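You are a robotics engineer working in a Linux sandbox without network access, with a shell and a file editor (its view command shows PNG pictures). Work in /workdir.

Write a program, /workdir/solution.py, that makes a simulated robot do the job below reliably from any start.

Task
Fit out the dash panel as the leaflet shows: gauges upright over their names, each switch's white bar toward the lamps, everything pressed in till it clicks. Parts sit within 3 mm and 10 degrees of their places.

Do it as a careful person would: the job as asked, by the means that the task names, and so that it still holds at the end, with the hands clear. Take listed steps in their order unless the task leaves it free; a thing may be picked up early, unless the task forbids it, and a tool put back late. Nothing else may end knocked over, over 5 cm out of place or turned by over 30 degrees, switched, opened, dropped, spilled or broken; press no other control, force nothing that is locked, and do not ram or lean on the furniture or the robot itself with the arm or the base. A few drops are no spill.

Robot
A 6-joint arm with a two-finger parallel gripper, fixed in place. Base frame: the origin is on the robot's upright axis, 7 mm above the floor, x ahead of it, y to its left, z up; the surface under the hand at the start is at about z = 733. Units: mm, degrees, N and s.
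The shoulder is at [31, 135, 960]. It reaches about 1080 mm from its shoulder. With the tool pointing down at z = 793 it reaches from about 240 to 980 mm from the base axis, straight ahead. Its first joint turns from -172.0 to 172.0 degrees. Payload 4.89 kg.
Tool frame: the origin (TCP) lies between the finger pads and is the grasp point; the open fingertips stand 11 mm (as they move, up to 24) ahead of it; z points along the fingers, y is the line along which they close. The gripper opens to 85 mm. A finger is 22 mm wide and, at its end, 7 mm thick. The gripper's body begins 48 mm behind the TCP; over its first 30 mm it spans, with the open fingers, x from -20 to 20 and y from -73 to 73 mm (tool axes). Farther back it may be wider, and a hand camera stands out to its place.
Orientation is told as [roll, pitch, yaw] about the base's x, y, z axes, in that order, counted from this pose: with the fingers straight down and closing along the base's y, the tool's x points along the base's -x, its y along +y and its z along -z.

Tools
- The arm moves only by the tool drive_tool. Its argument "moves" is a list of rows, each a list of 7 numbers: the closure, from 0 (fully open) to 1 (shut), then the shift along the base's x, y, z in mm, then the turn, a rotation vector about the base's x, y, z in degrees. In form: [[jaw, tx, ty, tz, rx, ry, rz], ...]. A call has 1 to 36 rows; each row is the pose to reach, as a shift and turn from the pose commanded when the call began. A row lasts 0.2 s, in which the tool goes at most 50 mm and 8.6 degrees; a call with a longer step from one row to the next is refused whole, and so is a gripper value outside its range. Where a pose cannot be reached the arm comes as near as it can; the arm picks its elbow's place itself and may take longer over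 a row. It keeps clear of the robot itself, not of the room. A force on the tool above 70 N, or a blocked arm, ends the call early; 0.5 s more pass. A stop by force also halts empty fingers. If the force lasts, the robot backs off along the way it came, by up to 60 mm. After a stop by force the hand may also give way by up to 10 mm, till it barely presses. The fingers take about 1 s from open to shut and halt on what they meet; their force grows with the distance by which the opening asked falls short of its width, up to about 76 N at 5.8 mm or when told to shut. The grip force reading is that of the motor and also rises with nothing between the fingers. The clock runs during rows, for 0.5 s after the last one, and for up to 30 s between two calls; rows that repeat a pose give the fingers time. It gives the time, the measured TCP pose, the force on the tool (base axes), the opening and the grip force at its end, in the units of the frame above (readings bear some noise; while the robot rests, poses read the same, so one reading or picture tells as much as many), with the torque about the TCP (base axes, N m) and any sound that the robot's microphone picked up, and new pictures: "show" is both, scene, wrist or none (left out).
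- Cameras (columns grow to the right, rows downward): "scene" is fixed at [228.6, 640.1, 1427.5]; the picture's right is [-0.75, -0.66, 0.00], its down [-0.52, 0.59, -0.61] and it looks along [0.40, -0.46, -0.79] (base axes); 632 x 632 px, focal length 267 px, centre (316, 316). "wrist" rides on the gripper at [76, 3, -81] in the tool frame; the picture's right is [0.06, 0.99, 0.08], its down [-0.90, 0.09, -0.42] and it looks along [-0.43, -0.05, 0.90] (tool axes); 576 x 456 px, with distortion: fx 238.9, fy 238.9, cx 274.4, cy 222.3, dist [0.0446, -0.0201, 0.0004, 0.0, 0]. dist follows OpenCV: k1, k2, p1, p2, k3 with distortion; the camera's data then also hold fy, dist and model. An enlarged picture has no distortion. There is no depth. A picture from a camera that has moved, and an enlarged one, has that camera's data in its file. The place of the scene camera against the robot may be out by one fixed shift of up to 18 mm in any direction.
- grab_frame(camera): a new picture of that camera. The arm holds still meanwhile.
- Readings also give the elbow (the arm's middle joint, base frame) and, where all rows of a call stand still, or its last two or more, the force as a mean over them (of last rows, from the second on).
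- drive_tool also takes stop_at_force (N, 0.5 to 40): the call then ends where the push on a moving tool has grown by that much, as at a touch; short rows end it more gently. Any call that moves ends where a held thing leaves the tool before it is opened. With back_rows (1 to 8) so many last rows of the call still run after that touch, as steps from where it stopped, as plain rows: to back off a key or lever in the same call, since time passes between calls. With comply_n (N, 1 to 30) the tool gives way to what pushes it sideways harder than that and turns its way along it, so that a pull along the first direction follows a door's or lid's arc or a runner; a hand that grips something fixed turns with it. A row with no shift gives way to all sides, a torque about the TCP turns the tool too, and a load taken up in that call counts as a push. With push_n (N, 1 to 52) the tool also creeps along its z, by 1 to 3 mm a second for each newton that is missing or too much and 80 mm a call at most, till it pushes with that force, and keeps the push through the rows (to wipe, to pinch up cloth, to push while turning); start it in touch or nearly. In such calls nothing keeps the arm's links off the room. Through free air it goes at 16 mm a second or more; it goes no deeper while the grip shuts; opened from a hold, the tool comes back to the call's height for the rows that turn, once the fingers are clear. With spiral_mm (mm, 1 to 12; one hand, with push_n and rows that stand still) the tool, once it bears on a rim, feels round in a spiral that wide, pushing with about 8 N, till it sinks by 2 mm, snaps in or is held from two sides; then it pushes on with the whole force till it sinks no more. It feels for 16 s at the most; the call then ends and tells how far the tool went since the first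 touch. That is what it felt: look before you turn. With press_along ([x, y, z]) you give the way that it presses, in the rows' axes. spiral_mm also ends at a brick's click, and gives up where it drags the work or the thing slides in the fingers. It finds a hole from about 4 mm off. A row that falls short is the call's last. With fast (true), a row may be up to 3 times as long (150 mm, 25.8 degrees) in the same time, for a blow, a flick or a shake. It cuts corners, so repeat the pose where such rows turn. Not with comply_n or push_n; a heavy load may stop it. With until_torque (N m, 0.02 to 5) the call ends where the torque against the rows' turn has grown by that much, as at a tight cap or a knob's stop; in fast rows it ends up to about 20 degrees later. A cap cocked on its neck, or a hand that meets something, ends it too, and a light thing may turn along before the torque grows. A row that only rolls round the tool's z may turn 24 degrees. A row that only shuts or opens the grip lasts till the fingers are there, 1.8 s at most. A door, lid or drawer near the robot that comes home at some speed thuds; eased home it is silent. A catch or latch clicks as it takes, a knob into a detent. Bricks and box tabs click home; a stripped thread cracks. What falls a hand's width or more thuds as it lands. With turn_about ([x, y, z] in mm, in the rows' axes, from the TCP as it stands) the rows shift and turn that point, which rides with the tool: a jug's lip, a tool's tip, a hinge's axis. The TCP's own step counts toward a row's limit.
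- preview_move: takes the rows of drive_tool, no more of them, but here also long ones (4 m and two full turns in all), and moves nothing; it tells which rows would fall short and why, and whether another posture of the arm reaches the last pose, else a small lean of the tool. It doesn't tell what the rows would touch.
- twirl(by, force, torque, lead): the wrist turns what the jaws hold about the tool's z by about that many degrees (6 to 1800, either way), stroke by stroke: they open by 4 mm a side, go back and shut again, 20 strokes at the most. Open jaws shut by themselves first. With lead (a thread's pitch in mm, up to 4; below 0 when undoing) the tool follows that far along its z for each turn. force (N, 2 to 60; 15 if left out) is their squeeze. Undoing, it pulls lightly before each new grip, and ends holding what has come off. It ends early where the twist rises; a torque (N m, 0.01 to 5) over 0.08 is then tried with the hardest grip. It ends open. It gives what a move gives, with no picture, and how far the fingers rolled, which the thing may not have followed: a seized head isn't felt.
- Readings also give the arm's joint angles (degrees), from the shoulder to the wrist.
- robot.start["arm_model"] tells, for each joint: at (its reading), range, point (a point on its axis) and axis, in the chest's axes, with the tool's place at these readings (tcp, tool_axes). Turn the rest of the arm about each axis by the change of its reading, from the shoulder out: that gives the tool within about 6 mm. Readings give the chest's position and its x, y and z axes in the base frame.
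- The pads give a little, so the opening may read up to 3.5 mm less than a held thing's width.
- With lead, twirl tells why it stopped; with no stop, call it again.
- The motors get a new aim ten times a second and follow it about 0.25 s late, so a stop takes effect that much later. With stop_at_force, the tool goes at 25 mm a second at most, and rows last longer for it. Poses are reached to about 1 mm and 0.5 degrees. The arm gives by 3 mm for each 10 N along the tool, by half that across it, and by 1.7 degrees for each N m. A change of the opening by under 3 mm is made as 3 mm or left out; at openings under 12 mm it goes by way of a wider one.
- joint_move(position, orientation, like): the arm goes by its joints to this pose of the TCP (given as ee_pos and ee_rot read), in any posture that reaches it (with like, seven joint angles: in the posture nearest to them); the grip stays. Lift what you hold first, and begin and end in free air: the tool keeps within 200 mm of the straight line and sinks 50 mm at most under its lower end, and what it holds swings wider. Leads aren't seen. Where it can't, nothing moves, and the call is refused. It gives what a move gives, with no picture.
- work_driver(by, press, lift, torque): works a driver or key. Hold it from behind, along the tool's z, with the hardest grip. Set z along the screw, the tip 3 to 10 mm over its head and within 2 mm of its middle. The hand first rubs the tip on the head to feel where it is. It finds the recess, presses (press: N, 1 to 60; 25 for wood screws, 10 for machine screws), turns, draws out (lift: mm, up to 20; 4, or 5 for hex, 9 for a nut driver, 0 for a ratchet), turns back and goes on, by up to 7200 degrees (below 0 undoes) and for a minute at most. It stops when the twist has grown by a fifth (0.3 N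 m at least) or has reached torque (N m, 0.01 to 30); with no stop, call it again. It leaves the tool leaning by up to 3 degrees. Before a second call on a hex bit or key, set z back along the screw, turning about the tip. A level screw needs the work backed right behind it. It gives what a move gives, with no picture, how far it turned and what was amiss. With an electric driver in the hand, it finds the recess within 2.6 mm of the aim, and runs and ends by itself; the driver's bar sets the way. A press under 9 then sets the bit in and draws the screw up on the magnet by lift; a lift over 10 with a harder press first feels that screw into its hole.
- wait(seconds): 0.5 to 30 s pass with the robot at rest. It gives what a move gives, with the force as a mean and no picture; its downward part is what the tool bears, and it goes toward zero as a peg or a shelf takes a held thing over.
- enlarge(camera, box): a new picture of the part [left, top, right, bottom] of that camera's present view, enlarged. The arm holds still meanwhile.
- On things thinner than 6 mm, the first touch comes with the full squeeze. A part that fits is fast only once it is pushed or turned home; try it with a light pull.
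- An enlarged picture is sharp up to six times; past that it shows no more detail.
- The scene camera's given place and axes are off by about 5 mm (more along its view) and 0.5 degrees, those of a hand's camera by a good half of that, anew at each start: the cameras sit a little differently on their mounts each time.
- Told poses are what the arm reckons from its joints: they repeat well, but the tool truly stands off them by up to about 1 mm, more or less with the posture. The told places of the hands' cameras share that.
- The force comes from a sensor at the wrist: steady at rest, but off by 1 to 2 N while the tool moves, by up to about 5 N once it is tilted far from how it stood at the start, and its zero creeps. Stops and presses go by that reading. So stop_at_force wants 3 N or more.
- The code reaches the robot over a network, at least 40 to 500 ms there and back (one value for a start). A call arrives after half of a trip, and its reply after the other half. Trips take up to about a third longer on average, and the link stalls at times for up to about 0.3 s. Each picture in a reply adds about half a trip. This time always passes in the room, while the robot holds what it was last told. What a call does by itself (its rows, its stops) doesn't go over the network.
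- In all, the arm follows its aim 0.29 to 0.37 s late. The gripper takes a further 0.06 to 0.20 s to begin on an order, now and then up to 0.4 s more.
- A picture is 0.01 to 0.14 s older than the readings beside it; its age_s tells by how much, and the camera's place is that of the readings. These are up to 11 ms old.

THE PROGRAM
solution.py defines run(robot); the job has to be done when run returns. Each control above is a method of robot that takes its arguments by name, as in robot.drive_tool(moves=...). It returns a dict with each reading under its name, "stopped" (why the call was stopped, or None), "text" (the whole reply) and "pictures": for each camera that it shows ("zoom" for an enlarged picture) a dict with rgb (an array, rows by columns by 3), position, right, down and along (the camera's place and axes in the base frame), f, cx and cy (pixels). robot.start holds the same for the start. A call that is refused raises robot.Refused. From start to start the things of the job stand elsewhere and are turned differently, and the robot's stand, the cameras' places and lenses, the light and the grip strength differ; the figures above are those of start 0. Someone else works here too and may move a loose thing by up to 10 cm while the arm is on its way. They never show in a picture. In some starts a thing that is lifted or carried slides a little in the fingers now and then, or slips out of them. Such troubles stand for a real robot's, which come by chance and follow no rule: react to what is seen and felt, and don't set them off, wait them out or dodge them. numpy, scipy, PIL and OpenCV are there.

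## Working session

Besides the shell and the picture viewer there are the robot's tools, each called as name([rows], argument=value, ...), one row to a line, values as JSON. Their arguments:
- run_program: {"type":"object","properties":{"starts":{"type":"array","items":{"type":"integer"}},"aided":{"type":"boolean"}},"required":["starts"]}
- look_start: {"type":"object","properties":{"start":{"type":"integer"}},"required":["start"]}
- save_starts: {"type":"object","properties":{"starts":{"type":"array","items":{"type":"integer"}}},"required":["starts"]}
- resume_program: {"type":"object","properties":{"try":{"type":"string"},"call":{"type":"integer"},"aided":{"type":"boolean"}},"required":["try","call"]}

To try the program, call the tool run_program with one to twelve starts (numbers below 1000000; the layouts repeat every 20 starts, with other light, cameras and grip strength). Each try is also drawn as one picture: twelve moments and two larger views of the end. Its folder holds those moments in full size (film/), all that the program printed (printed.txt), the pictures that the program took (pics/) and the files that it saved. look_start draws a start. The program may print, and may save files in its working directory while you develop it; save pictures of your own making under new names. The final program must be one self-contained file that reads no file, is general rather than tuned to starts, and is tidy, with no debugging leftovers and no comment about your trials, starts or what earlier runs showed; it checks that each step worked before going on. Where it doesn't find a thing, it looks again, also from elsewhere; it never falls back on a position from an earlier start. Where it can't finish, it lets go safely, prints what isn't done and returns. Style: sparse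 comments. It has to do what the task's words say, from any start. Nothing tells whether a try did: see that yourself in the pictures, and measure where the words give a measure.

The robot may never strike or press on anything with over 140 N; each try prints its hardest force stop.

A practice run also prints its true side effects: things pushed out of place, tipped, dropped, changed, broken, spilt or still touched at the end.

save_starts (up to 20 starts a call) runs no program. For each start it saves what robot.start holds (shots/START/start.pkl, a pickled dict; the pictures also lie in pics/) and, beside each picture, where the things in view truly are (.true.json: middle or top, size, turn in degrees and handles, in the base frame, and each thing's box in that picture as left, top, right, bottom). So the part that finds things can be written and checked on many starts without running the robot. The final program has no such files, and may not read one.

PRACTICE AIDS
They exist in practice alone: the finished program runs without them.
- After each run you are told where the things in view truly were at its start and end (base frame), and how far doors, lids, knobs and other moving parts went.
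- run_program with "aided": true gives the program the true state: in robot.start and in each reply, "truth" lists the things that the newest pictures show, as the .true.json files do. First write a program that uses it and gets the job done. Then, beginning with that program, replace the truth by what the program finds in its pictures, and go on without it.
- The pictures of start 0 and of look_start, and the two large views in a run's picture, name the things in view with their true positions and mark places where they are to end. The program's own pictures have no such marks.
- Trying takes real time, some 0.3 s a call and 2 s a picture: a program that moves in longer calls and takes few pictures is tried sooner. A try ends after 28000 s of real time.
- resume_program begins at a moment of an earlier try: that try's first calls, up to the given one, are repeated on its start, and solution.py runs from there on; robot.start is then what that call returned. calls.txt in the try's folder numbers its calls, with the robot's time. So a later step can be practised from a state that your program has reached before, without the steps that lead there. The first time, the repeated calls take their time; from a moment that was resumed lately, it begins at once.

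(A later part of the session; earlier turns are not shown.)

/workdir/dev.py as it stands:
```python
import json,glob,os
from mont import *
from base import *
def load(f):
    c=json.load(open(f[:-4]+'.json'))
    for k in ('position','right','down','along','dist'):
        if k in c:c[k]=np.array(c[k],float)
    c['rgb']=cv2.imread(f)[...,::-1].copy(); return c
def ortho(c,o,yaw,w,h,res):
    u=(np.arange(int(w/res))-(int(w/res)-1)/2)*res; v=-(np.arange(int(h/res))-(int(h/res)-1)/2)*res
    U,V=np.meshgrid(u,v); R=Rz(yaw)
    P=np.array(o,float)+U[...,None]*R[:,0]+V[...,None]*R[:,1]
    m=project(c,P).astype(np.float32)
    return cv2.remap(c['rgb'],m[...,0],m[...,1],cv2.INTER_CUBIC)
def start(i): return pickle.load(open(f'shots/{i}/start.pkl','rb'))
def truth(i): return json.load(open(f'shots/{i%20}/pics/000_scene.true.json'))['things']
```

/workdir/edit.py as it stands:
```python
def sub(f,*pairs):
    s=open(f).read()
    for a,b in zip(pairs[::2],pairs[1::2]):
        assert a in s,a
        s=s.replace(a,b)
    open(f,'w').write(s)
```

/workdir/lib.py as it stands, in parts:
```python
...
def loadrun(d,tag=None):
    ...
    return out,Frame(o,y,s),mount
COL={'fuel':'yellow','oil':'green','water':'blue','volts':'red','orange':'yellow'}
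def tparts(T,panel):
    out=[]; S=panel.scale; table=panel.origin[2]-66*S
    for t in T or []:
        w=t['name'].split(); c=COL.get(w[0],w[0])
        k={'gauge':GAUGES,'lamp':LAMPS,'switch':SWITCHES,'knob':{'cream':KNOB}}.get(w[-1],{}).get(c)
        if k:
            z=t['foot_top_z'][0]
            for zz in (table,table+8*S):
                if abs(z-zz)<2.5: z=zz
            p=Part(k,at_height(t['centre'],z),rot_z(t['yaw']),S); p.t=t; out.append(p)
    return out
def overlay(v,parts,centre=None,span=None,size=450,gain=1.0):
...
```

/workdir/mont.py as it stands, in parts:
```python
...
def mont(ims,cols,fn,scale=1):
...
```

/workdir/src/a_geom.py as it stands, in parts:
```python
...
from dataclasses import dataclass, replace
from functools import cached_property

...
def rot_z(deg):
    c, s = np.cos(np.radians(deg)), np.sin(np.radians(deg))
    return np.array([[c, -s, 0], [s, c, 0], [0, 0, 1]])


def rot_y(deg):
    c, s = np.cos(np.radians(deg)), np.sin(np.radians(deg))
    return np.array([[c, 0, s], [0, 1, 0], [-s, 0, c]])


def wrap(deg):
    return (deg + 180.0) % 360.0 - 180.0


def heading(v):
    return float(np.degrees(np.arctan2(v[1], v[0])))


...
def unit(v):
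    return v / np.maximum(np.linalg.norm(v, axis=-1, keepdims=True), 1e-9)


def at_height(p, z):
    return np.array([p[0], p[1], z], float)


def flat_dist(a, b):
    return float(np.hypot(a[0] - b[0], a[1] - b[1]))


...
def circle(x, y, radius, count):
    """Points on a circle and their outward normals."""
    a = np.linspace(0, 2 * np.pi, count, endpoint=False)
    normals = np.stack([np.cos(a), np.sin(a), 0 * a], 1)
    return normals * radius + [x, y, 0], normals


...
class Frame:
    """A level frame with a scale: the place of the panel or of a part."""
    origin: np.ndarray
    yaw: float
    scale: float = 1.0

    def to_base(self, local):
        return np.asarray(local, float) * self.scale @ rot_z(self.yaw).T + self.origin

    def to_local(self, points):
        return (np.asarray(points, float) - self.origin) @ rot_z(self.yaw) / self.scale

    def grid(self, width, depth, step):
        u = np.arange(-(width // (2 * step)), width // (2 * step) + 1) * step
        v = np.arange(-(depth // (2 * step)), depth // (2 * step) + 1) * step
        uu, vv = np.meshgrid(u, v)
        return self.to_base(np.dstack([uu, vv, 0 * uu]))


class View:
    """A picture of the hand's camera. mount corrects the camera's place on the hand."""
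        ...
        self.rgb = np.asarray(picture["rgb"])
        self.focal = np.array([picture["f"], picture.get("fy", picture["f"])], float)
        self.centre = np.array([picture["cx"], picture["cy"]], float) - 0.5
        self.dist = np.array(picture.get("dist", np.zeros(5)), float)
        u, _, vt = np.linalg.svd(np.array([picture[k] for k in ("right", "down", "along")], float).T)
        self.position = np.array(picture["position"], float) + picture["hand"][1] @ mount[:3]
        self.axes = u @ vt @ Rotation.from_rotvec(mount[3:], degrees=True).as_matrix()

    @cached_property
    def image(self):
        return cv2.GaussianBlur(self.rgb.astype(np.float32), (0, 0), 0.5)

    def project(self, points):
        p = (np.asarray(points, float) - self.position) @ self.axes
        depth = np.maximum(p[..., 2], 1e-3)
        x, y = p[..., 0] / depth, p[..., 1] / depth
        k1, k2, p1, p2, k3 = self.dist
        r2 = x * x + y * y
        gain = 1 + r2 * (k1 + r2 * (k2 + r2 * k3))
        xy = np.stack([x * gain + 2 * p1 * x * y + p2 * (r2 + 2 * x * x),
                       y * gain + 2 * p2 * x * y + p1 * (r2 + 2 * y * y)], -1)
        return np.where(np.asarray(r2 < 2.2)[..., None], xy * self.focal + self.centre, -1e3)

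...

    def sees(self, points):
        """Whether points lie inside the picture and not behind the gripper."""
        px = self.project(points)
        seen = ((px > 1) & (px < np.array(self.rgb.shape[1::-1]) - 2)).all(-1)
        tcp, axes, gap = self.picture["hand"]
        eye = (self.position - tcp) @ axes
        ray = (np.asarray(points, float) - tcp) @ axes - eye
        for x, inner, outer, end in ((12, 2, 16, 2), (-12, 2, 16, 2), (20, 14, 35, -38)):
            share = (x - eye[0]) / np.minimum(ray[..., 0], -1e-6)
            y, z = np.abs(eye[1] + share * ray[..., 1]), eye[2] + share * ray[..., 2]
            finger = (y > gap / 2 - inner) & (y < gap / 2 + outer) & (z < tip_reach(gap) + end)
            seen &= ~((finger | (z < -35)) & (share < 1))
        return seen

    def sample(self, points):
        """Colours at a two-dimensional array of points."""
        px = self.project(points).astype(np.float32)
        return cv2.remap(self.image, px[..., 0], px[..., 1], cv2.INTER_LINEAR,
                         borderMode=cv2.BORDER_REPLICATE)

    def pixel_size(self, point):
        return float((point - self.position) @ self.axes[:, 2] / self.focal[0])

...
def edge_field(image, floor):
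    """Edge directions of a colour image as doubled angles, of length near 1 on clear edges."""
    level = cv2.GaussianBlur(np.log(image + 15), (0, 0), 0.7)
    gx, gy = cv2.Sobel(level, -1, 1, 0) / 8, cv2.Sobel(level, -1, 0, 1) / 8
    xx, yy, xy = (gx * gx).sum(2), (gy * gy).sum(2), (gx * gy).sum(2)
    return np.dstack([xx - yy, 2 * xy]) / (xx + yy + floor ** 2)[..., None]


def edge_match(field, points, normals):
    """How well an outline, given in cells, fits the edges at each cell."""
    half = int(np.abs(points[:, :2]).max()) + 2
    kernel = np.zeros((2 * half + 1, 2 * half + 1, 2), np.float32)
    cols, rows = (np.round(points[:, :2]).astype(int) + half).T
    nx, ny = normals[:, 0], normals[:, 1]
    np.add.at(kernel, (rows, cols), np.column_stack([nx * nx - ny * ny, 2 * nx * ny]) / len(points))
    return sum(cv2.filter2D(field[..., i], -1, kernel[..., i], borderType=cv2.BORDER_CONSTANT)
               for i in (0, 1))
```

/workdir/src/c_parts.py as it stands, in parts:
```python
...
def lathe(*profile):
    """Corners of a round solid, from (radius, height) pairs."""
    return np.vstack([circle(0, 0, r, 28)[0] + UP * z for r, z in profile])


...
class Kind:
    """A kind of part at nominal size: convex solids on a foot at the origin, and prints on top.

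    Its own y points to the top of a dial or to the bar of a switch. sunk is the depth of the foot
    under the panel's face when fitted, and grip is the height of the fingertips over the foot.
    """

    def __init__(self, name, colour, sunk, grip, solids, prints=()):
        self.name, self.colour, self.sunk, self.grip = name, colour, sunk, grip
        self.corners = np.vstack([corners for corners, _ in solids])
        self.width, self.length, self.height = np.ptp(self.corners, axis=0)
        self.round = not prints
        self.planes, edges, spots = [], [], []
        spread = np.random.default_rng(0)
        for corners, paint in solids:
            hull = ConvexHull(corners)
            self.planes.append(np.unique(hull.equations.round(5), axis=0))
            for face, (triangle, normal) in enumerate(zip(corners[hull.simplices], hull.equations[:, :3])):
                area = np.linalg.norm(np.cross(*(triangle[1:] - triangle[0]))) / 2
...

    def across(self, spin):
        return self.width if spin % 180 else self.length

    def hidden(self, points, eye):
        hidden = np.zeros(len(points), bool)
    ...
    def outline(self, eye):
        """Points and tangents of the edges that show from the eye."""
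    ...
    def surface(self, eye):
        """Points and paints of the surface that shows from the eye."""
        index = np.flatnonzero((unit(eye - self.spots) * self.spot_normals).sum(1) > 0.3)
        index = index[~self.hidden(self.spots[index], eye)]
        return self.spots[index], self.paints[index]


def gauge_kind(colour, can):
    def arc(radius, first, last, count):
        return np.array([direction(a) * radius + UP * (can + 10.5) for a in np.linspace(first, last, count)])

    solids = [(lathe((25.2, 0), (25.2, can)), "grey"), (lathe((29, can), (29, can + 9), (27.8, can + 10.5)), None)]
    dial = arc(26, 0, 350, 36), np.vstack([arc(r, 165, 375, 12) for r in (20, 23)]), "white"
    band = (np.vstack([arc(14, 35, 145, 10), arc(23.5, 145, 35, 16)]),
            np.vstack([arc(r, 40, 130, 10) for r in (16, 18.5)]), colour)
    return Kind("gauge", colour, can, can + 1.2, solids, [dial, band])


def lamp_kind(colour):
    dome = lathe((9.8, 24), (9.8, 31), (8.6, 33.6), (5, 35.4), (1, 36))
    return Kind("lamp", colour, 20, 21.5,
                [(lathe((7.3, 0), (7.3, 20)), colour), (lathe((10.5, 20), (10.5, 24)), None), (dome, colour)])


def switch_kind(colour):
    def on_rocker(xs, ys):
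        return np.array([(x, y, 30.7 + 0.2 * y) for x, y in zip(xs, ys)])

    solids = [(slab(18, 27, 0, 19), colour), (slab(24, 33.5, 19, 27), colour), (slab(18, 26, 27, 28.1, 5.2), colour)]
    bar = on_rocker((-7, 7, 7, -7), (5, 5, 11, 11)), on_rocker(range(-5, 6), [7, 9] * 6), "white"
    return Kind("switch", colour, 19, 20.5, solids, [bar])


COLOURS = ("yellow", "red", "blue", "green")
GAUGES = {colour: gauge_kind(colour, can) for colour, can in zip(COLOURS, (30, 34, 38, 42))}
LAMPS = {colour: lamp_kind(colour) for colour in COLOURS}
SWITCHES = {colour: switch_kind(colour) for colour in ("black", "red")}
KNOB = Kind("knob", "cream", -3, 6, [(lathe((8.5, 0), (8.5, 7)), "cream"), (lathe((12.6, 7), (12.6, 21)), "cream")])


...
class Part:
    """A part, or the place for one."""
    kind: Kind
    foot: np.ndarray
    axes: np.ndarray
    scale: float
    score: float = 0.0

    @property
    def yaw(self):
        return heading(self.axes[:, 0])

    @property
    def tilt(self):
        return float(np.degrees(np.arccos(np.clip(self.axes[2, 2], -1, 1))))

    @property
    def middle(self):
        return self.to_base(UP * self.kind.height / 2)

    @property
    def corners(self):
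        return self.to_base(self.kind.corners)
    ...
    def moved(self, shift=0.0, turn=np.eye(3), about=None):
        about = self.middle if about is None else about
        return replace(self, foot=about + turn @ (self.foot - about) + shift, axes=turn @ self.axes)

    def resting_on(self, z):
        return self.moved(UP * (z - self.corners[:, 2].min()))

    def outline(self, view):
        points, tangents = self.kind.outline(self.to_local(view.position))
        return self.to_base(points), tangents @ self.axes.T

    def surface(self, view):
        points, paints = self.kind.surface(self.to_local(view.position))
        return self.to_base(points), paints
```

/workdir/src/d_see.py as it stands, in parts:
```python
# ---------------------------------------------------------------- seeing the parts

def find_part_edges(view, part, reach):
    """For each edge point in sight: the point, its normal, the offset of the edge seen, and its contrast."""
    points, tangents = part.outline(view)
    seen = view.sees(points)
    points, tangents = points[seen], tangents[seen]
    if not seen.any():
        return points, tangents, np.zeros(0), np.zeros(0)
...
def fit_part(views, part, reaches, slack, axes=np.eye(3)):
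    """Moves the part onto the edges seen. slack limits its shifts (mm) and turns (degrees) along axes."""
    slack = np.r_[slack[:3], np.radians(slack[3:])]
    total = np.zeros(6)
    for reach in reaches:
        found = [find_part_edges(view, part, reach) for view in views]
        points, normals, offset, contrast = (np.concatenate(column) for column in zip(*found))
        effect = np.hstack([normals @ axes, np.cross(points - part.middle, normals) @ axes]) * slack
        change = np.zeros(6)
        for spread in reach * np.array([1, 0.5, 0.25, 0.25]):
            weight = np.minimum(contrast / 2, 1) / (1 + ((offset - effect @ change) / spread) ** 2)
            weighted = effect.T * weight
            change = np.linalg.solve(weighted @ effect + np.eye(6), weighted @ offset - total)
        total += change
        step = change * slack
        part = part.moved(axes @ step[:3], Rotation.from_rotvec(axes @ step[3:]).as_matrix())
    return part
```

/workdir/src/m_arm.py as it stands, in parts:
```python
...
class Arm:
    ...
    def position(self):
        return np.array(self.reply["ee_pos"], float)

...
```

View /workdir/v/a.png

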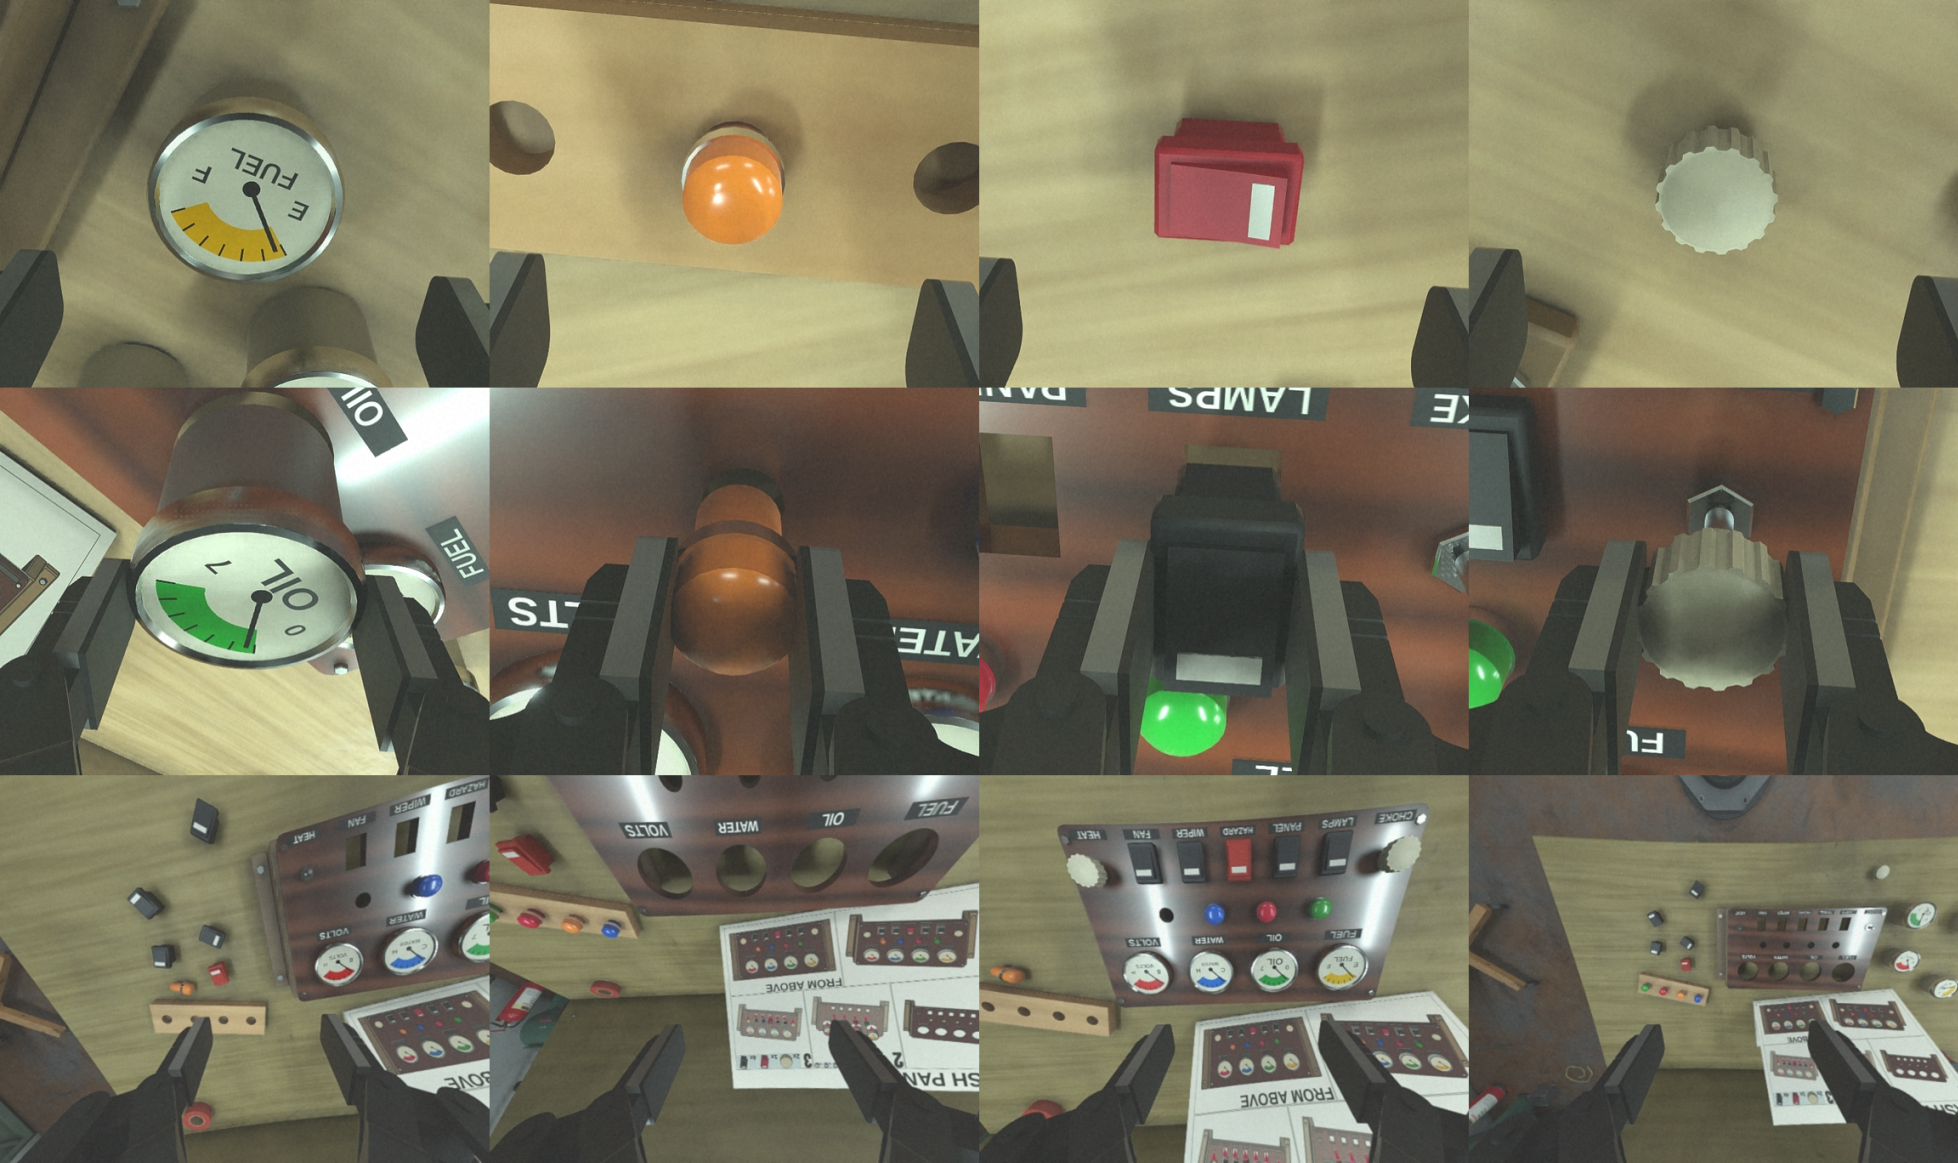

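```bash
cd /workdir && python - <<'EOF'
from edit import sub
sub('src/c_parts.py',
'arc(26, 0, 350, 36)','arc(25.6, 0, 350, 36)',
'arc(14, 35, 145, 10), arc(23.5, 145, 35, 16)','arc(13.6, 35, 145, 10), arc(23.3, 145, 35, 16)',
'lathe((9.8, 24), (9.8, 31), (8.6, 33.6), (5, 35.4), (1, 36))','lathe((9.9, 24), (9.9, 31.5), (8.6, 34.2), (5, 36), (1, 36.6))',
'lathe((12.6, 7), (12.6, 21))','lathe((12.6, 7), (12.6, 19.5))')
EOF
cat > t2.py <<'EOF'
from lib import *
import collections
RUNS=['007_start1','007_start8']+[f'008_start{i}' for i in range(2,8)]
D=collections.defaultdict(list); E=collections.defaultdict(list)
for r in RUNS:
    M,panel,mount=loadrun(r); T=[]
    for m in M:
        if not m['tag'].startswith(('survey','hover')): continue
        v=View(m,mount); ps=[p for p in tparts(m['truth'],panel) if v.sees(p.middle) and p.t['tilt']<5]
        if 'hover' in m['tag']:
            ps=[p for p in ps if m['tag'][6:]==str(p.kind) and np.linalg.norm(v.project(p.middle)-[288,227])<110]
        for p in ps:
            q=fit_part([v],p,(2,1,.7) if 'hover' in m['tag'] else (3,2),[9,9,0,0,0,9*(not p.kind.round)])
            if 'hover' in m['tag']: E[p.kind.name].append(np.r_[((q.foot-p.foot)@rot_z(heading(p.foot-v.position)))[:2],wrap(q.yaw-p.yaw)])
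            P,paint=q.surface(v); c=v.sample(P[None])[0]
            for k in set(paint): D[p.kind.name,k].append(np.median(c[paint==k],0))
        if 'survey' in m['tag']:
            g=Frame(at_height(m['hand'][0],panel.origin[2]-66),0).grid(150,150,5); T.append(np.median(v.sample(g).reshape(-1,3),0))
    print(r,np.mean(T,0),cv2.cvtColor(np.float32([[np.mean(T,0)]]),cv2.COLOR_RGB2HSV)[0,0])
for k in sorted(D):
    h=cv2.cvtColor(np.float32([D[k]]),cv2.COLOR_RGB2HSV)[0]
    if k[1]=='red': h[:,0]=wrap(h[:,0])
    print(k[0],k[1],len(h),*[np.percentile(h[:,i],[0,10,50,90,100]).round(2 if i==1 else 0) for i in range(3)])
for k in E: print(k,len(E[k]),np.mean(E[k],0),np.std(E[k],0),np.abs(E[k]).max(0))
EOF
python t2.py
```

```text
007_start1 [166.26 141.97 120.06] [ 28.45   0.28 166.26]
007_start8 [158.   135.3  102.23] [ 35.58   0.35 158.  ]
008_start2 [158.44 152.82 112.71] [ 52.62   0.29 158.44]
008_start3 [190.74 157.03 138.81] [ 21.05   0.27 190.74]
008_start4 [178.06 153.68 113.79] [ 37.24   0.36 178.06]
008_start5 [130.7  128.96  97.64] [ 56.84   0.25 130.7 ]
008_start6 [172.78 148.56 132.78] [ 23.67   0.23 172.78]
008_start7 [177.42 170.2  139.12] [ 48.7    0.22 177.42]
gauge blue 23 [209. 212. 216. 220. 222.] [0.47 0.51 0.62 0.68 0.77] [170. 174. 193. 214. 234.]
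gauge green 24 [126. 127. 135. 141. 143.] [0.17 0.45 0.54 0.61 0.68] [117. 134. 159. 187. 212.]
gauge grey 53 [ 18.  23.  42.  55. 335.] [0.09 0.15 0.21 0.3  0.34] [ 75.  90. 110. 124. 157.]
gauge red 23 [-15.  -7.   1.   8.  19.] [0.23 0.61 0.64 0.73 0.77] [141. 174. 192. 218. 254.]
gauge white 92 [ 13.  41.  75. 216. 356.] [0.01 0.03 0.06 0.1  0.14] [153. 180. 226. 254. 255.]
gauge yellow 22 [37. 42. 48. 53. 55.] [0.34 0.43 0.65 0.71 0.8 ] [164. 177. 212. 239. 250.]
knob cream 37 [ 29.  41.  54.  86. 106.] [0.03 0.07 0.11 0.18 0.24] [146. 173. 202. 241. 254.]
lamp blue 25 [213. 217. 225. 231. 243.] [0.34 0.38 0.58 0.67 0.69] [115. 133. 160. 208. 227.]
lamp green 22 [109. 111. 121. 130. 134.] [0.33 0.41 0.49 0.57 0.58] [111. 123. 141. 164. 188.]
lamp red 24 [-11.  -7.   1.   8.  15.] [0.49 0.51 0.62 0.7  0.73] [123. 144. 176. 202. 215.]
lamp yellow 24 [23. 25. 31. 37. 42.] [0.45 0.52 0.65 0.75 0.76] [132. 169. 193. 234. 245.]
switch black 85 [ 14.  38. 182. 289. 359.] [0.   0.02 0.06 0.11 0.14] [ 59.  67.  79.  95. 112.]
switch red 20 [-11.  -8.   0.   6.  10.] [0.38 0.45 0.52 0.59 0.7 ] [120. 129. 174. 203. 208.]
switch white 105 [  1.  32. 126. 249. 356.] [0.   0.02 0.05 0.1  0.16] [159. 185. 220. 249. 255.]
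gauge 33 [-0.13 -0.08  0.57] [0.41 0.26 1.78] [0.91 0.6  4.75]
lamp 32 [-0.33 -0.05  0.  ] [0.37 0.4  0.  ] [0.89 0.8  0.  ]
switch 39 [ 0.35 -0.1   0.02] [0.41 0.46 0.26] [1.24 1.1  0.52]
knob 16 [ 0.14 -0.14  0.  ] [0.5  0.46 0.  ] [0.93 0.88 0.  ]
```

```bash
cd /workdir && python - <<'EOF'
from edit import sub
sub('src/c_parts.py',
'''    Its own y points to the top of a dial or to the bar of a switch. sunk is the depth of the foot
    under the panel's face when fitted, and grip is the height of the fingertips over the foot.
    """

    def __init__(self, name, colour, sunk, grip, solids, prints=()):
        self.name, self.colour, self.sunk, self.grip = name, colour, sunk, grip
''','''    Its own y points to the top of a dial or to the bar of a switch. sunk is the depth of the foot
    under the panel's face when fitted, grip is the height of the fingertips over the foot, and
    lies lists the (tilt, spin) in which it can come to rest when it falls over.
    """

    def __init__(self, name, colour, sunk, grip, lies, solids, prints=()):
        self.name, self.colour, self.sunk, self.grip, self.lies = name, colour, sunk, grip, lies
''',
'''    def across(self, spin):
        return self.width if spin % 180 else self.length

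''','',
'''Kind("gauge", colour, can, can + 1.2, solids, [dial, band])''',
'''Kind("gauge", colour, can, can + 1.2, [(84, 90), (84, -90), (180, 0)], solids, [dial, band])''',
'''    return Kind("lamp", colour, 20, 21.5,
''','''    return Kind("lamp", colour, 20, 21.5, [(81, 0)],
''',
'''Kind("switch", colour, 19, 20.5, solids, [bar])''',
'''Kind("switch", colour, 19, 20.5, [(81, 0), (81, 90), (81, 180), (81, -90), (169, 90)], solids, [bar])''',
'''COLOURS = ("yellow", "red", "blue", "green")
GAUGES = {colour: gauge_kind(colour, can) for colour, can in zip(COLOURS, (30, 34, 38, 42))}
LAMPS = {colour: lamp_kind(colour) for colour in COLOURS}
SWITCHES = {colour: switch_kind(colour) for colour in ("black", "red")}
KNOB = Kind("knob", "cream", -3, 6, [(lathe((8.5, 0), (8.5, 7)), "cream"), (lathe((12.6, 7), (12.6, 19.5)), "cream")])
''','''GAUGES = [gauge_kind(*sort) for sort in (("yellow", 30), ("red", 34), ("blue", 38), ("green", 42))]
LAMPS = [lamp_kind(colour) for colour in ("orange", "red", "blue", "green")]
SWITCHES = [switch_kind(colour) for colour in ("black", "red")]
KNOB = Kind("knob", "cream", -3, 6, [(60, 0), (90, 0), (180, 0)],
            [(lathe((8.5, 0), (8.5, 7)), "cream"), (lathe((12.6, 7), (12.6, 19.5)), "cream")])
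KINDS = GAUGES + LAMPS + SWITCHES + [KNOB]
''',
'''    """A part, or the place for one."""
''','''    """A part, or the place for one. buried is how much of it stands hidden in a hole."""
''',
'''    scale: float
    score: float = 0.0
''','''    scale: float
    buried: float = 0.0
    score: float = 0.0
''',
'''        return self.to_base(points), tangents @ self.axes.T
''','''        out = points[:, 2] >= self.buried
        return self.to_base(points[out]), tangents[out] @ self.axes.T
''',
'''        return self.to_base(points), paints
''','''        out = points[:, 2] >= self.buried
        return self.to_base(points[out]), paints[out]

    def halo(self, view):
        """Points that show just outside the part."""
        sight = unit(view.position - self.middle)
        ring = unit(np.cross(circle(0, 0, 1, 24)[1], sight))
        return self.middle + ring * (((self.corners - self.middle) @ ring.T).max(0) + 3)[:, None]
''',
'''    @property
    def corners(self):
''','''    @property
    def size(self):
        return max(self.kind.length, self.kind.height) * self.scale

    @property
    def corners(self):
''')
sub('lib.py',"COL={'fuel':'yellow','oil':'green','water':'blue','volts':'red','orange':'yellow'}","COL={'fuel':'yellow','oil':'green','water':'blue','volts':'red'}\nKN={str(k):k for k in KINDS}\nRUNS=['007_start1','007_start8']+[f'008_start{i}' for i in range(2,8)]",
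"k={'gauge':GAUGES,'lamp':LAMPS,'switch':SWITCHES,'knob':{'cream':KNOB}}.get(w[-1],{}).get(c)","k=KN.get(c+' '+w[-1])",
"p=Part(k,at_height(t['centre'],z),rot_z(t['yaw']),S);","p=Part(k,at_height(t['centre'],z),rot_z(t['yaw']),S,12*(z==table+8*S));")
EOF
cat >> src/d_see.py <<'EOF'


def paint_map(rgb, paint, usual):
    """How much each colour is that paint, from 0 to 1. usual is the paleness of the background."""
    hue, saturation, value = cv2.split(cv2.cvtColor(rgb, cv2.COLOR_RGB2HSV))
    if paint in HUES:
        middle, spread, least = HUES[paint]
        return ramp(np.abs(wrap(hue - middle)), spread + 4, spread - 4) * ramp(saturation, least, least + 0.12)
    if paint == "black":
        return ramp(saturation, 0.26, 0.14) * ramp(value, 135, 100)
    if paint == "grey":
        return ramp(saturation, 0.6, 0.05)
    return ramp(rgb.min(-1) / usual, 1.0, 1.3) * ramp(saturation, 0.38, 0.24)


def judge(view, part):
    """How well the picture bears the part out, from 0 to 1."""
    *_, contrast = find_part_edges(view, part, max(0.8, view.pixel_size(part.middle)))
    points, paints = part.surface(view)
    if len(contrast) < 0.6 * len(part.outline(view)[0]) or not len(points):
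        return 0.0

    def share(where, paint):
        return paint_map(view.sample(where[None]), paint, view.paleness).mean()

    painted = np.mean([share(points[paints == paint], paint) for paint in set(paints) - {"grey"}] or 0.8)
    spilt = share(part.halo(view), part.kind.colour)
    return float(ramp(contrast, 0.3, 1.0).mean() * max(painted - spilt / 2, 0))


class Patch:
    """A piece of a picture, redrawn on a level plane."""

    def __init__(self, view, centre, size):
        self.view, self.centre, self.step = view, centre, size / 28
        self.grid = Frame(centre, 0.0).grid(2.6 * size, 2.6 * size, self.step)
        self.rgb = view.sample(self.grid)
        self.edges = cv2.GaussianBlur(edge_field(self.rgb, 0.04) * view.sees(self.grid)[..., None], (0, 0), 0.6)
        self.near = np.linalg.norm(self.grid - centre, axis=2) < 0.6 * size
        self.paint = cache(lambda paint: paint_map(self.rgb, paint, view.paleness))

    def cells(self, points):
        ray = points - self.view.position
        flat = self.view.position + ray * (self.centre[2] - self.view.position[2]) / ray[:, 2:]
        return (flat - self.centre)[:, :2] / self.step

    def match(self, part):
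        """The part, shifted to where it fits best."""
        points, tangents = part.outline(self.view)
        cells = self.cells(points)
        edges = edge_match(self.edges, cells, unit(self.cells(points + tangents) - cells)[:, ::-1] * [1, -1])
        points, paints = part.surface(self.view)
        shares = [slide_mean(self.paint(p), self.cells(points[paints == p])) for p in set(paints) - {"grey"}]
        spilt = slide_mean(self.paint(part.kind.colour), self.cells(part.halo(self.view)))
        score = np.maximum(edges, 0) * (np.mean(shares or [0.8], 0) - spilt / 2) * self.near
        cell = np.unravel_index(score.argmax(), score.shape)
        return replace(part, foot=part.foot + self.grid[cell] - self.centre, score=float(score[cell]))


def recognise(view, kind, point, level, scale, fallen):
    """The likeliest pose of a part that rests on the level and shows at about this point."""
    size = max(kind.length, kind.height) * scale
    centre = view.position + (point - view.position) * (level + 0.6 * size - view.position[2]) / (point - view.position)[2]
    patch, guesses = Patch(view, centre, size), []
    for tilt, spin in [(0, 0)] + kind.lies * fallen:
        alike = tilt == 180 or (kind.round and not tilt)
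        for yaw in range(0, 1 if alike else 360, 15):
            part = Part(kind, centre, rot_z(yaw) @ rot_y(tilt) @ rot_z(spin), scale)
            guesses.append(patch.match(part.moved(centre - part.middle).resting_on(level)))
    fits = []
    for part in sorted(guesses, key=lambda p: -p.score)[:6 if fallen else 1]:
        if part.score > 0.08:
            turns = 0 if kind.round and not part.tilt else 9
            fine = max(1, 1.5 * view.pixel_size(centre))
            part = fit_part([view], part, (2.5, fine, fine), [9, 9, 0, 0, 0, turns])
            part.score = judge(view, part)
        fits.append(part)
    return max(fits, key=lambda p: p.score)


def paint_peaks(view, grid, allowed, paint, count):
    """The places on the grid where a paint stands out most."""
    amount = paint_map(view.sample(grid), paint, view.paleness)
    step = np.linalg.norm(grid[0, 1] - grid[0, 0])
    lump = cv2.GaussianBlur(amount, (0, 0), 6 / step) - cv2.GaussianBlur(amount, (0, 0), 20 / step)
    peaks = (lump == ndimage.maximum_filter(lump, int(24 / step))) & (lump > 0.1) & allowed
    return grid[peaks][np.argsort(-lump[peaks])[:count]]

EOF
python - <<'EOF'
import os; os.chdir('/workdir')
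from edit import sub
sub('src/d_see.py','''seeing the parts

''','''seeing the parts

# Hue, its spread and the least saturation of each paint.
HUES = {"red": (-2, 19, 0.3), "orange": (32, 15, 0.38), "yellow": (47, 18, 0.36),
        "green": (125, 45, 0.15), "blue": (220, 40, 0.25)}


''','''    return part


def paint_map''','''    return part

def paint_map''') if 0 else None
s=open('src/d_see.py').read().replace('''seeing the parts

''','''seeing the parts

# Hue, its spread and the least saturation of each paint.
HUES = {"red": (-2, 19, 0.3), "orange": (32, 15, 0.38), "yellow": (47, 18, 0.36),
        "green": (125, 45, 0.15), "blue": (220, 40, 0.25)}


''').replace('\n\n\n\n','\n\n\n'); open('src/d_see.py','w').write(s)
sub('src/a_geom.py','from functools import cached_property','from functools import cache, cached_property',
'''def at_height(''','''def ramp(x, zero, one):
    return np.clip((x - zero) / (one - zero), 0, 1)


def at_height(''',
'''    def project(self''','''    @cached_property
    def paleness(self):
        return float(np.percentile(self.rgb[::4, ::4].min(-1), 65))

    def project(self''',
'''def edge_match(field, points, normals):
    """How well an outline, given in cells, fits the edges at each cell."""
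    half = int(np.abs(points[:, :2]).max()) + 2
    kernel = np.zeros((2 * half + 1, 2 * half + 1, 2), np.float32)
    cols, rows = (np.round(points[:, :2]).astype(int) + half).T
    nx, ny = normals[:, 0], normals[:, 1]
    np.add.at(kernel, (rows, cols), np.column_stack([nx * nx - ny * ny, 2 * nx * ny]) / len(points))
    return sum(cv2.filter2D(field[..., i], -1, kernel[..., i], borderType=cv2.BORDER_CONSTANT)
               for i in (0, 1))
''','''def slide_mean(image, cells, weights=1.0):
    """For each cell of the image, the weighted mean over a pattern of cells round it."""
    half = int(np.abs(cells[:, :2]).max()) + 2
    kernel = np.zeros((2 * half + 1, 2 * half + 1), np.float32)
    cols, rows = (np.round(cells[:, :2]).astype(int) + half).T
    np.add.at(kernel, (rows, cols), weights / len(cells))
    return cv2.filter2D(image, -1, kernel, borderType=cv2.BORDER_CONSTANT)


def edge_match(field, cells, normals):
    """How well an outline, given in cells, fits the edges at each cell."""
    nx, ny = normals[:, 0], normals[:, 1]
    return slide_mean(field[..., 0], cells, nx * nx - ny * ny) + slide_mean(field[..., 1], cells, 2 * nx * ny)
''')
EOF
cat > t2.py <<'EOF'
from lib import *
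import collections,sys
cv2.setNumThreads(1)
TP=collections.defaultdict(list); FP=collections.defaultdict(list)
for r in RUNS:
    M,panel,mount=loadrun(r,'survey'); S=panel.scale; table=panel.origin[2]-66*S
    for m in M:
        t0=time.time(); v=View(m,mount); ps=tparts(m['truth'],panel)
        grid=Frame(at_height(m['hand'][0],table+30),0).grid(460,460,2); loc=panel.to_local(grid)
        ok=v.sees(grid)&((np.abs(loc[...,0])>175)|(loc[...,1]<-105)); found=[]
        for k in KINDS:
            for p in paint_peaks(v,grid,ok,k.colour,8):
                found.append(recognise(v,k,p,table+8*S*(k.name=='lamp'),S,False))
        for f in found:
            if not any(p.kind==f.kind and flat_dist(p.foot,f.foot)<5 for p in ps): FP[str(f.kind)].append((round(f.score,2),r[-1],m['i'],*panel.to_local(f.foot)[:2].round().astype(int).tolist()))
        for p in ps:
            if v.sees(p.corners).all() and np.abs(p.foot-m['hand'][0])[:2].max()<200:
                c=[f.score for f in found if p.kind==f.kind and flat_dist(p.foot,f.foot)<3 and (p.kind.round or abs(wrap(f.yaw-p.yaw))<10)]
                TP[str(p.kind)].append((round(max(c,default=0),2),r[-1],m['i']))
    print(r,len(found),round(time.time()-t0,1))
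for k in sorted(TP): print(k,len(TP[k]),np.median([t[0] for t in TP[k]]),sorted(TP[k])[:3],'FP',sorted(FP[k])[::-1][:2])
EOF
python t2.py
```

```text
007_start1 25 1.9
007_start8 41 3.1
008_start2 50 3.8
008_start3 25 1.6
008_start4 27 1.9
008_start5 28 1.9
008_start6 30 2.2
008_start7 35 2.6
black switch 52 0.85 [(0.64, '7', 10), (0.76, '4', 9), (0.78, '2', 10)] FP [(0.59, '7', 10, 337, -92), (0.46, '3', 7, -433, 90)]
blue gauge 14 0.95 [(0.86, '5', 7), (0.92, '5', 8), (0.94, '2', 8)] FP [(0.5, '7', 9, 385, 50), (0.47, '3', 9, 396, 64)]
blue lamp 11 0.68 [(0, '4', 10), (0.55, '1', 9), (0.59, '4', 9)] FP [(0.57, '7', 7, -307, 24), (0.51, '2', 7, -331, -6)]
cream knob 21 0.94 [(0.66, '4', 9), (0.67, '4', 9), (0.76, '6', 8)] FP [(0.74, '5', 8, -284, 50), (0.74, '2', 8, -274, 95)]
green gauge 14 0.905 [(0, '2', 8), (0, '4', 8), (0, '5', 8)] FP [(0.48, '7', 9, 359, 58), (0.43, '5', 9, 380, 95)]
green lamp 9 0.73 [(0, '5', 10), (0.65, '6', 9), (0.71, '2', 10)] FP [(0.6, '5', 7, -246, -69), (0.52, '3', 7, -247, -65)]
orange lamp 9 0.77 [(0, '1', 10), (0, '2', 10), (0, '5', 10)] FP [(0.36, '8', 9, 307, 130), (0.34, '8', 9, 224, 87)]
red gauge 12 0.94 [(0, '7', 7), (0, '8', 8), (0.53, '8', 7)] FP [(0.58, '5', 10, 362, 116), (0.42, '7', 9, 288, -143)]
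red lamp 12 0.785 [(0.32, '4', 9), (0.48, '3', 9), (0.69, '1', 9)] FP [(0.85, '5', 10, 285, 56), (0.85, '2', 9, 284, -29)]
red switch 12 0.92 [(0.78, '7', 9), (0.88, '5', 9), (0.91, '2', 10)] FP [(0.55, '3', 7, -443, 121), (0.49, '1', 8, -253, -44)]
yellow gauge 12 0.94 [(0, '4', 7), (0.52, '2', 8), (0.86, '1', 8)] FP [(0.46, '7', 9, 313, 70), (0.43, '3', 9, 302, 53)]
```

```bash
cd /workdir && cat > t3.py <<'EOF'
from lib import *
I=[]
for r,i,k in (('008_start2',8,'green gauge'),('008_start5',10,'green lamp'),('008_start5',10,'orange lamp'),('008_start4',10,'blue lamp'),('008_start7',7,'red gauge'),('007_start8',8,'red gauge'),('008_start4',7,'yellow gauge'),('008_start4',9,'red lamp')):
    M,panel,mount=loadrun(r,'survey'); S=panel.scale; table=panel.origin[2]-66*S; m=[m for m in M if m['i']==i][0]; v=View(m,mount); k=KN[k]
    p=[p for p in tparts(m['truth'],panel) if p.kind==k][0]
    grid=Frame(at_height(m['hand'][0],table+30),0).grid(460,460,2); loc=panel.to_local(grid)
    ok=v.sees(grid)&((np.abs(loc[...,0])>175)|(loc[...,1]<-105))
    F=[recognise(v,k,q,table+8*S*(k.name=='lamp'),S,False) for q in paint_peaks(v,grid,ok,k.colour,8)]
    print(k,[((f.foot-p.foot).round(1),round(wrap(f.yaw-p.yaw)),round(f.score,2)) for f in F if flat_dist(f.foot,p.foot)<60],len(F))
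    I.append(overlay(v,F,p.middle,110,300))
mont(I,4,'v/a.png')
EOF
python t3.py
```

```text
green gauge [(array([-0.4, -0.2, -0. ]), 11, 0.95)] 1
green lamp [(array([ 3.1, -1.9,  0. ]), 132, 0.74)] 1
orange lamp [(array([ 4. , -1.1,  0. ]), 60, 0.67)] 1
blue lamp [(array([ 1.6, -2.6,  0. ]), 114, 0.88)] 1
red gauge [(array([-4.3, -0.8,  0. ]), 0, 0.9)] 1
red gauge [(array([-2.,  3.,  0.]), -1, 0.85)] 1
yellow gauge [(array([-0.8, -3.3,  0. ]), -1, 0.82)] 4
red lamp [(array([ 0.5, -0.1,  0. ]), 130, 0.32)] 2
```

View /workdir/v/a.png

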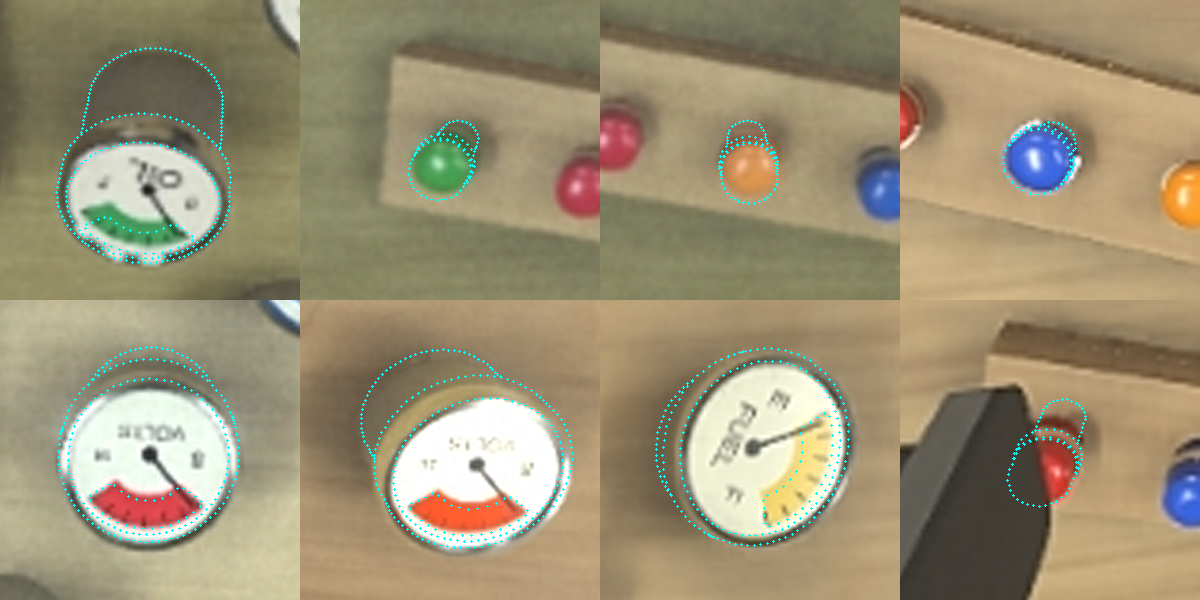

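```bash
cd /workdir && python - <<'EOF'
s=open('src/d_see.py').read()
s=s[:s.index('def judge')]+'''def paint_score(shares, spilt):
    """Joins the shares of the part's paints that show in their places, less what spills round it."""
    return np.maximum((np.prod(np.abs(shares), 0) ** (1 / len(shares)) if shares else 0.8) - spilt * 0.7, 0)


def judge(view, part):
    """How well a close-up bears the part out, from 0 to 1."""
    _, _, offset, contrast = find_part_edges(view, part, 1.5)
    points, paints = part.surface(view)
    if len(contrast) < 0.5 * len(part.outline(view)[0]):
        return 0.0

    def share(where, paint):
        return paint_map(view.sample(where[None]), paint, view.paleness).mean()

    edges = (ramp(contrast, 0.3, 0.8) * ramp(np.abs(offset), 1.1, 0.5)).mean()
    return float(edges * paint_score([share(points[paints == p], p) for p in set(paints)],
                                     share(part.halo(view), part.kind.colour)))


class Patch:
    """A piece of a picture, redrawn on a level plane."""

    def __init__(self, view, centre, size):
        self.view, self.centre, self.step = view, centre, size / 30
        self.grid = Frame(centre, 0.0).grid(2.6 * size, 2.6 * size, self.step)
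        rgb = view.sample(self.grid)
        self.edges = cv2.GaussianBlur(edge_field(rgb, 0.04) * view.sees(self.grid)[..., None], (0, 0), 0.6)
        self.near = np.linalg.norm(self.grid - centre, axis=2) < 0.6 * size
        self.paint = cache(lambda paint: paint_map(rgb, paint, view.paleness))

    def cells(self, points):
        return (self.view.cast(points, self.centre[2]) - self.centre)[:, :2] / self.step

    def match(self, part):
        """The part, shifted to where it fits best."""
        points, tangents = part.outline(self.view)
        cells = self.cells(points)
        edges = edge_match(self.edges, cells, unit(self.cells(points + tangents) - cells)[:, ::-1] * [1, -1])
        points, paints = part.surface(self.view)
        shares = [slide_mean(self.paint(p), self.cells(points[paints == p])) for p in set(paints)]
        spilt = slide_mean(self.paint(part.kind.colour), self.cells(part.halo(self.view)))
        score = edges * paint_score(shares, spilt) * self.near
        cell = np.unravel_index(score.argmax(), score.shape)
        return replace(part, foot=part.foot + self.grid[cell] - self.centre, score=float(score[cell]))


def likely_poses(view, point, standing, level=None):
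    """Poses, best first, of a part that shows at about this point: like standing, or fallen on the level."""
    centre = view.cast(point, standing.foot[2] + 0.6 * standing.size)
    patch, kind, poses = Patch(view, centre, standing.size), standing.kind, []
    for tilt, spin in [(0, 0)] + kind.lies * (level is not None):
        alike = tilt == 180 or (kind.round and not tilt)
        for yaw in range(0, 1 if alike else 360, 15):
            part = replace(standing, axes=rot_z(yaw) @ rot_y(tilt) @ rot_z(spin))
            part = part.moved(at_height(centre - part.middle, 0))
            poses.append(patch.match(replace(part, buried=0).resting_on(level) if tilt else part))
    return sorted(poses, key=lambda p: -p.score)


def paint_peaks(view, grid, allowed, paint, count):
    """The places on the grid where a paint stands out most."""
    amount = paint_map(view.sample(grid), paint, view.paleness)
    step = np.linalg.norm(grid[0, 1] - grid[0, 0])
    lump = cv2.GaussianBlur(amount, (0, 0), 6 / step) - cv2.GaussianBlur(amount, (0, 0), 20 / step)
    peaks = (lump == ndimage.maximum_filter(lump, int(24 / step))) & (lump > 0.08) & allowed
    return grid[peaks][np.argsort(-lump[peaks])[:count]]


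'''
open('src/d_see.py','w').write(s)
from edit import sub
sub('src/c_parts.py','(25.2, can)), "grey")','(25.2, can)), None)')
sub('src/a_geom.py','''    def sees(self''','''    def cast(self, points, z):
        """Where the lines of sight through the points meet a level."""
        ray = points - self.position
        return self.position + ray * (z - self.position[2]) / ray[..., 2:]

    def sees(self''','((12, 2, 16, 2), (-12, 2, 16, 2), (20, 14, 35, -38))','((12, 3, 16, 3), (-12, 3, 16, 3), (20, 14, 35, -38))')
sub('t2.py',"found.append(recognise(v,k,p,table+8*S*(k.name=='lamp'),S,False))","L=k.name=='lamp'; found.append(likely_poses(v,p,Part(k,at_height(p,table+8*S*L),np.eye(3),S,12*L))[0])","f.foot)<3 and","f.foot)<4 and","<10)]","<20)]")
EOF
python t2.py
```

```text
007_start1 25 1.8
007_start8 41 3.2
008_start2 52 4.1
008_start3 26 1.8
008_start4 30 2.3
008_start5 28 2.1
008_start6 30 2.2
008_start7 36 2.8
black switch 52 0.495 [(0.33, '7', 10), (0.39, '4', 9), (0.4, '5', 9)] FP [(0.18, '7', 10, 336, -92), (0.13, '2', 10, 277, 217)]
blue gauge 14 0.69 [(0.53, '3', 8), (0.54, '7', 8), (0.61, '6', 8)] FP [(0.14, '5', 10, 265, 135), (0.13, '7', 10, 402, 37)]
blue lamp 11 0.71 [(0.59, '1', 9), (0.63, '5', 10), (0.64, '3', 9)] FP [(0.32, '7', 7, -307, 23), (0.29, '5', 8, -389, -47)]
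cream knob 21 0.82 [(0.49, '4', 9), (0.52, '4', 9), (0.65, '2', 8)] FP [(0.48, '2', 10, 232, 227), (0.45, '5', 7, -195, 242)]
green gauge 13 0.67 [(0.4, '2', 8), (0.46, '4', 8), (0.54, '7', 7)] FP [(0.15, '5', 10, 387, 102), (0.11, '6', 10, 361, 56)]
green lamp 9 0.73 [(0.61, '7', 10), (0.67, '3', 10), (0.67, '6', 9)] FP [(0.31, '1', 7, -355, 14), (0.28, '3', 7, -248, -62)]
orange lamp 9 0.62 [(0.43, '8', 10), (0.52, '3', 9), (0.57, '2', 10)] FP [(0.14, '8', 10, 395, 113), (0.14, '8', 9, 226, 87)]
red gauge 12 0.695 [(0, '8', 7), (0.56, '5', 8), (0.63, '3', 7)] FP [(0.23, '7', 9, 292, -144), (0.2, '3', 9, 311, -208)]
red lamp 12 0.735 [(0.21, '4', 9), (0.55, '6', 10), (0.57, '3', 9)] FP [(0.47, '2', 9, 284, -29), (0.43, '2', 10, 285, -25)]
red switch 12 0.535 [(0.51, '4', 9), (0.51, '5', 9), (0.53, '1', 9)] FP [(0.17, '6', 7, -242, -10), (0.17, '5', 7, -265, 42)]
yellow gauge 12 0.665 [(0, '2', 8), (0.51, '1', 8), (0.55, '4', 7)] FP [(0.14, '8', 8, -386, -69), (0.13, '5', 10, 312, 130)]
```

```bash
cd /workdir && cat > t3.py <<'EOF'
from lib import *
I=[]
for r in RUNS:
    M,panel,mount=loadrun(r,'leaf'); m=M[0]; I.append(m['rgb'][::-1,::-1]); t=[t for t in truth(int(r[-1])) if t['name']=='leaflet'][0]
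    print(r,panel.to_local(t['centre'])*panel.scale,t['yaw']-panel.yaw,t['size'],t['foot_top_z'],panel.scale,panel.origin[2]-66*panel.scale)
mont(I,4,'v/a.png',.85)
EOF
python t3.py
```

```text
Traceback (most recent call last):
  File "/workdir/t3.py", line 4, in <module>
    M,panel,mount=loadrun(r,'leaf'); m=M[0]; I.append(m['rgb'][::-1,::-1]); t=[t for t in truth(int(r[-1])) if t['name']=='leaflet'][0]
                                                                              ~~~~~~~~~~~~~~~~~~~~~~~~~~~~~~~~~~~~~~~~~~~~~~~~~~~~~~^^^
IndexError: list index out of range
```

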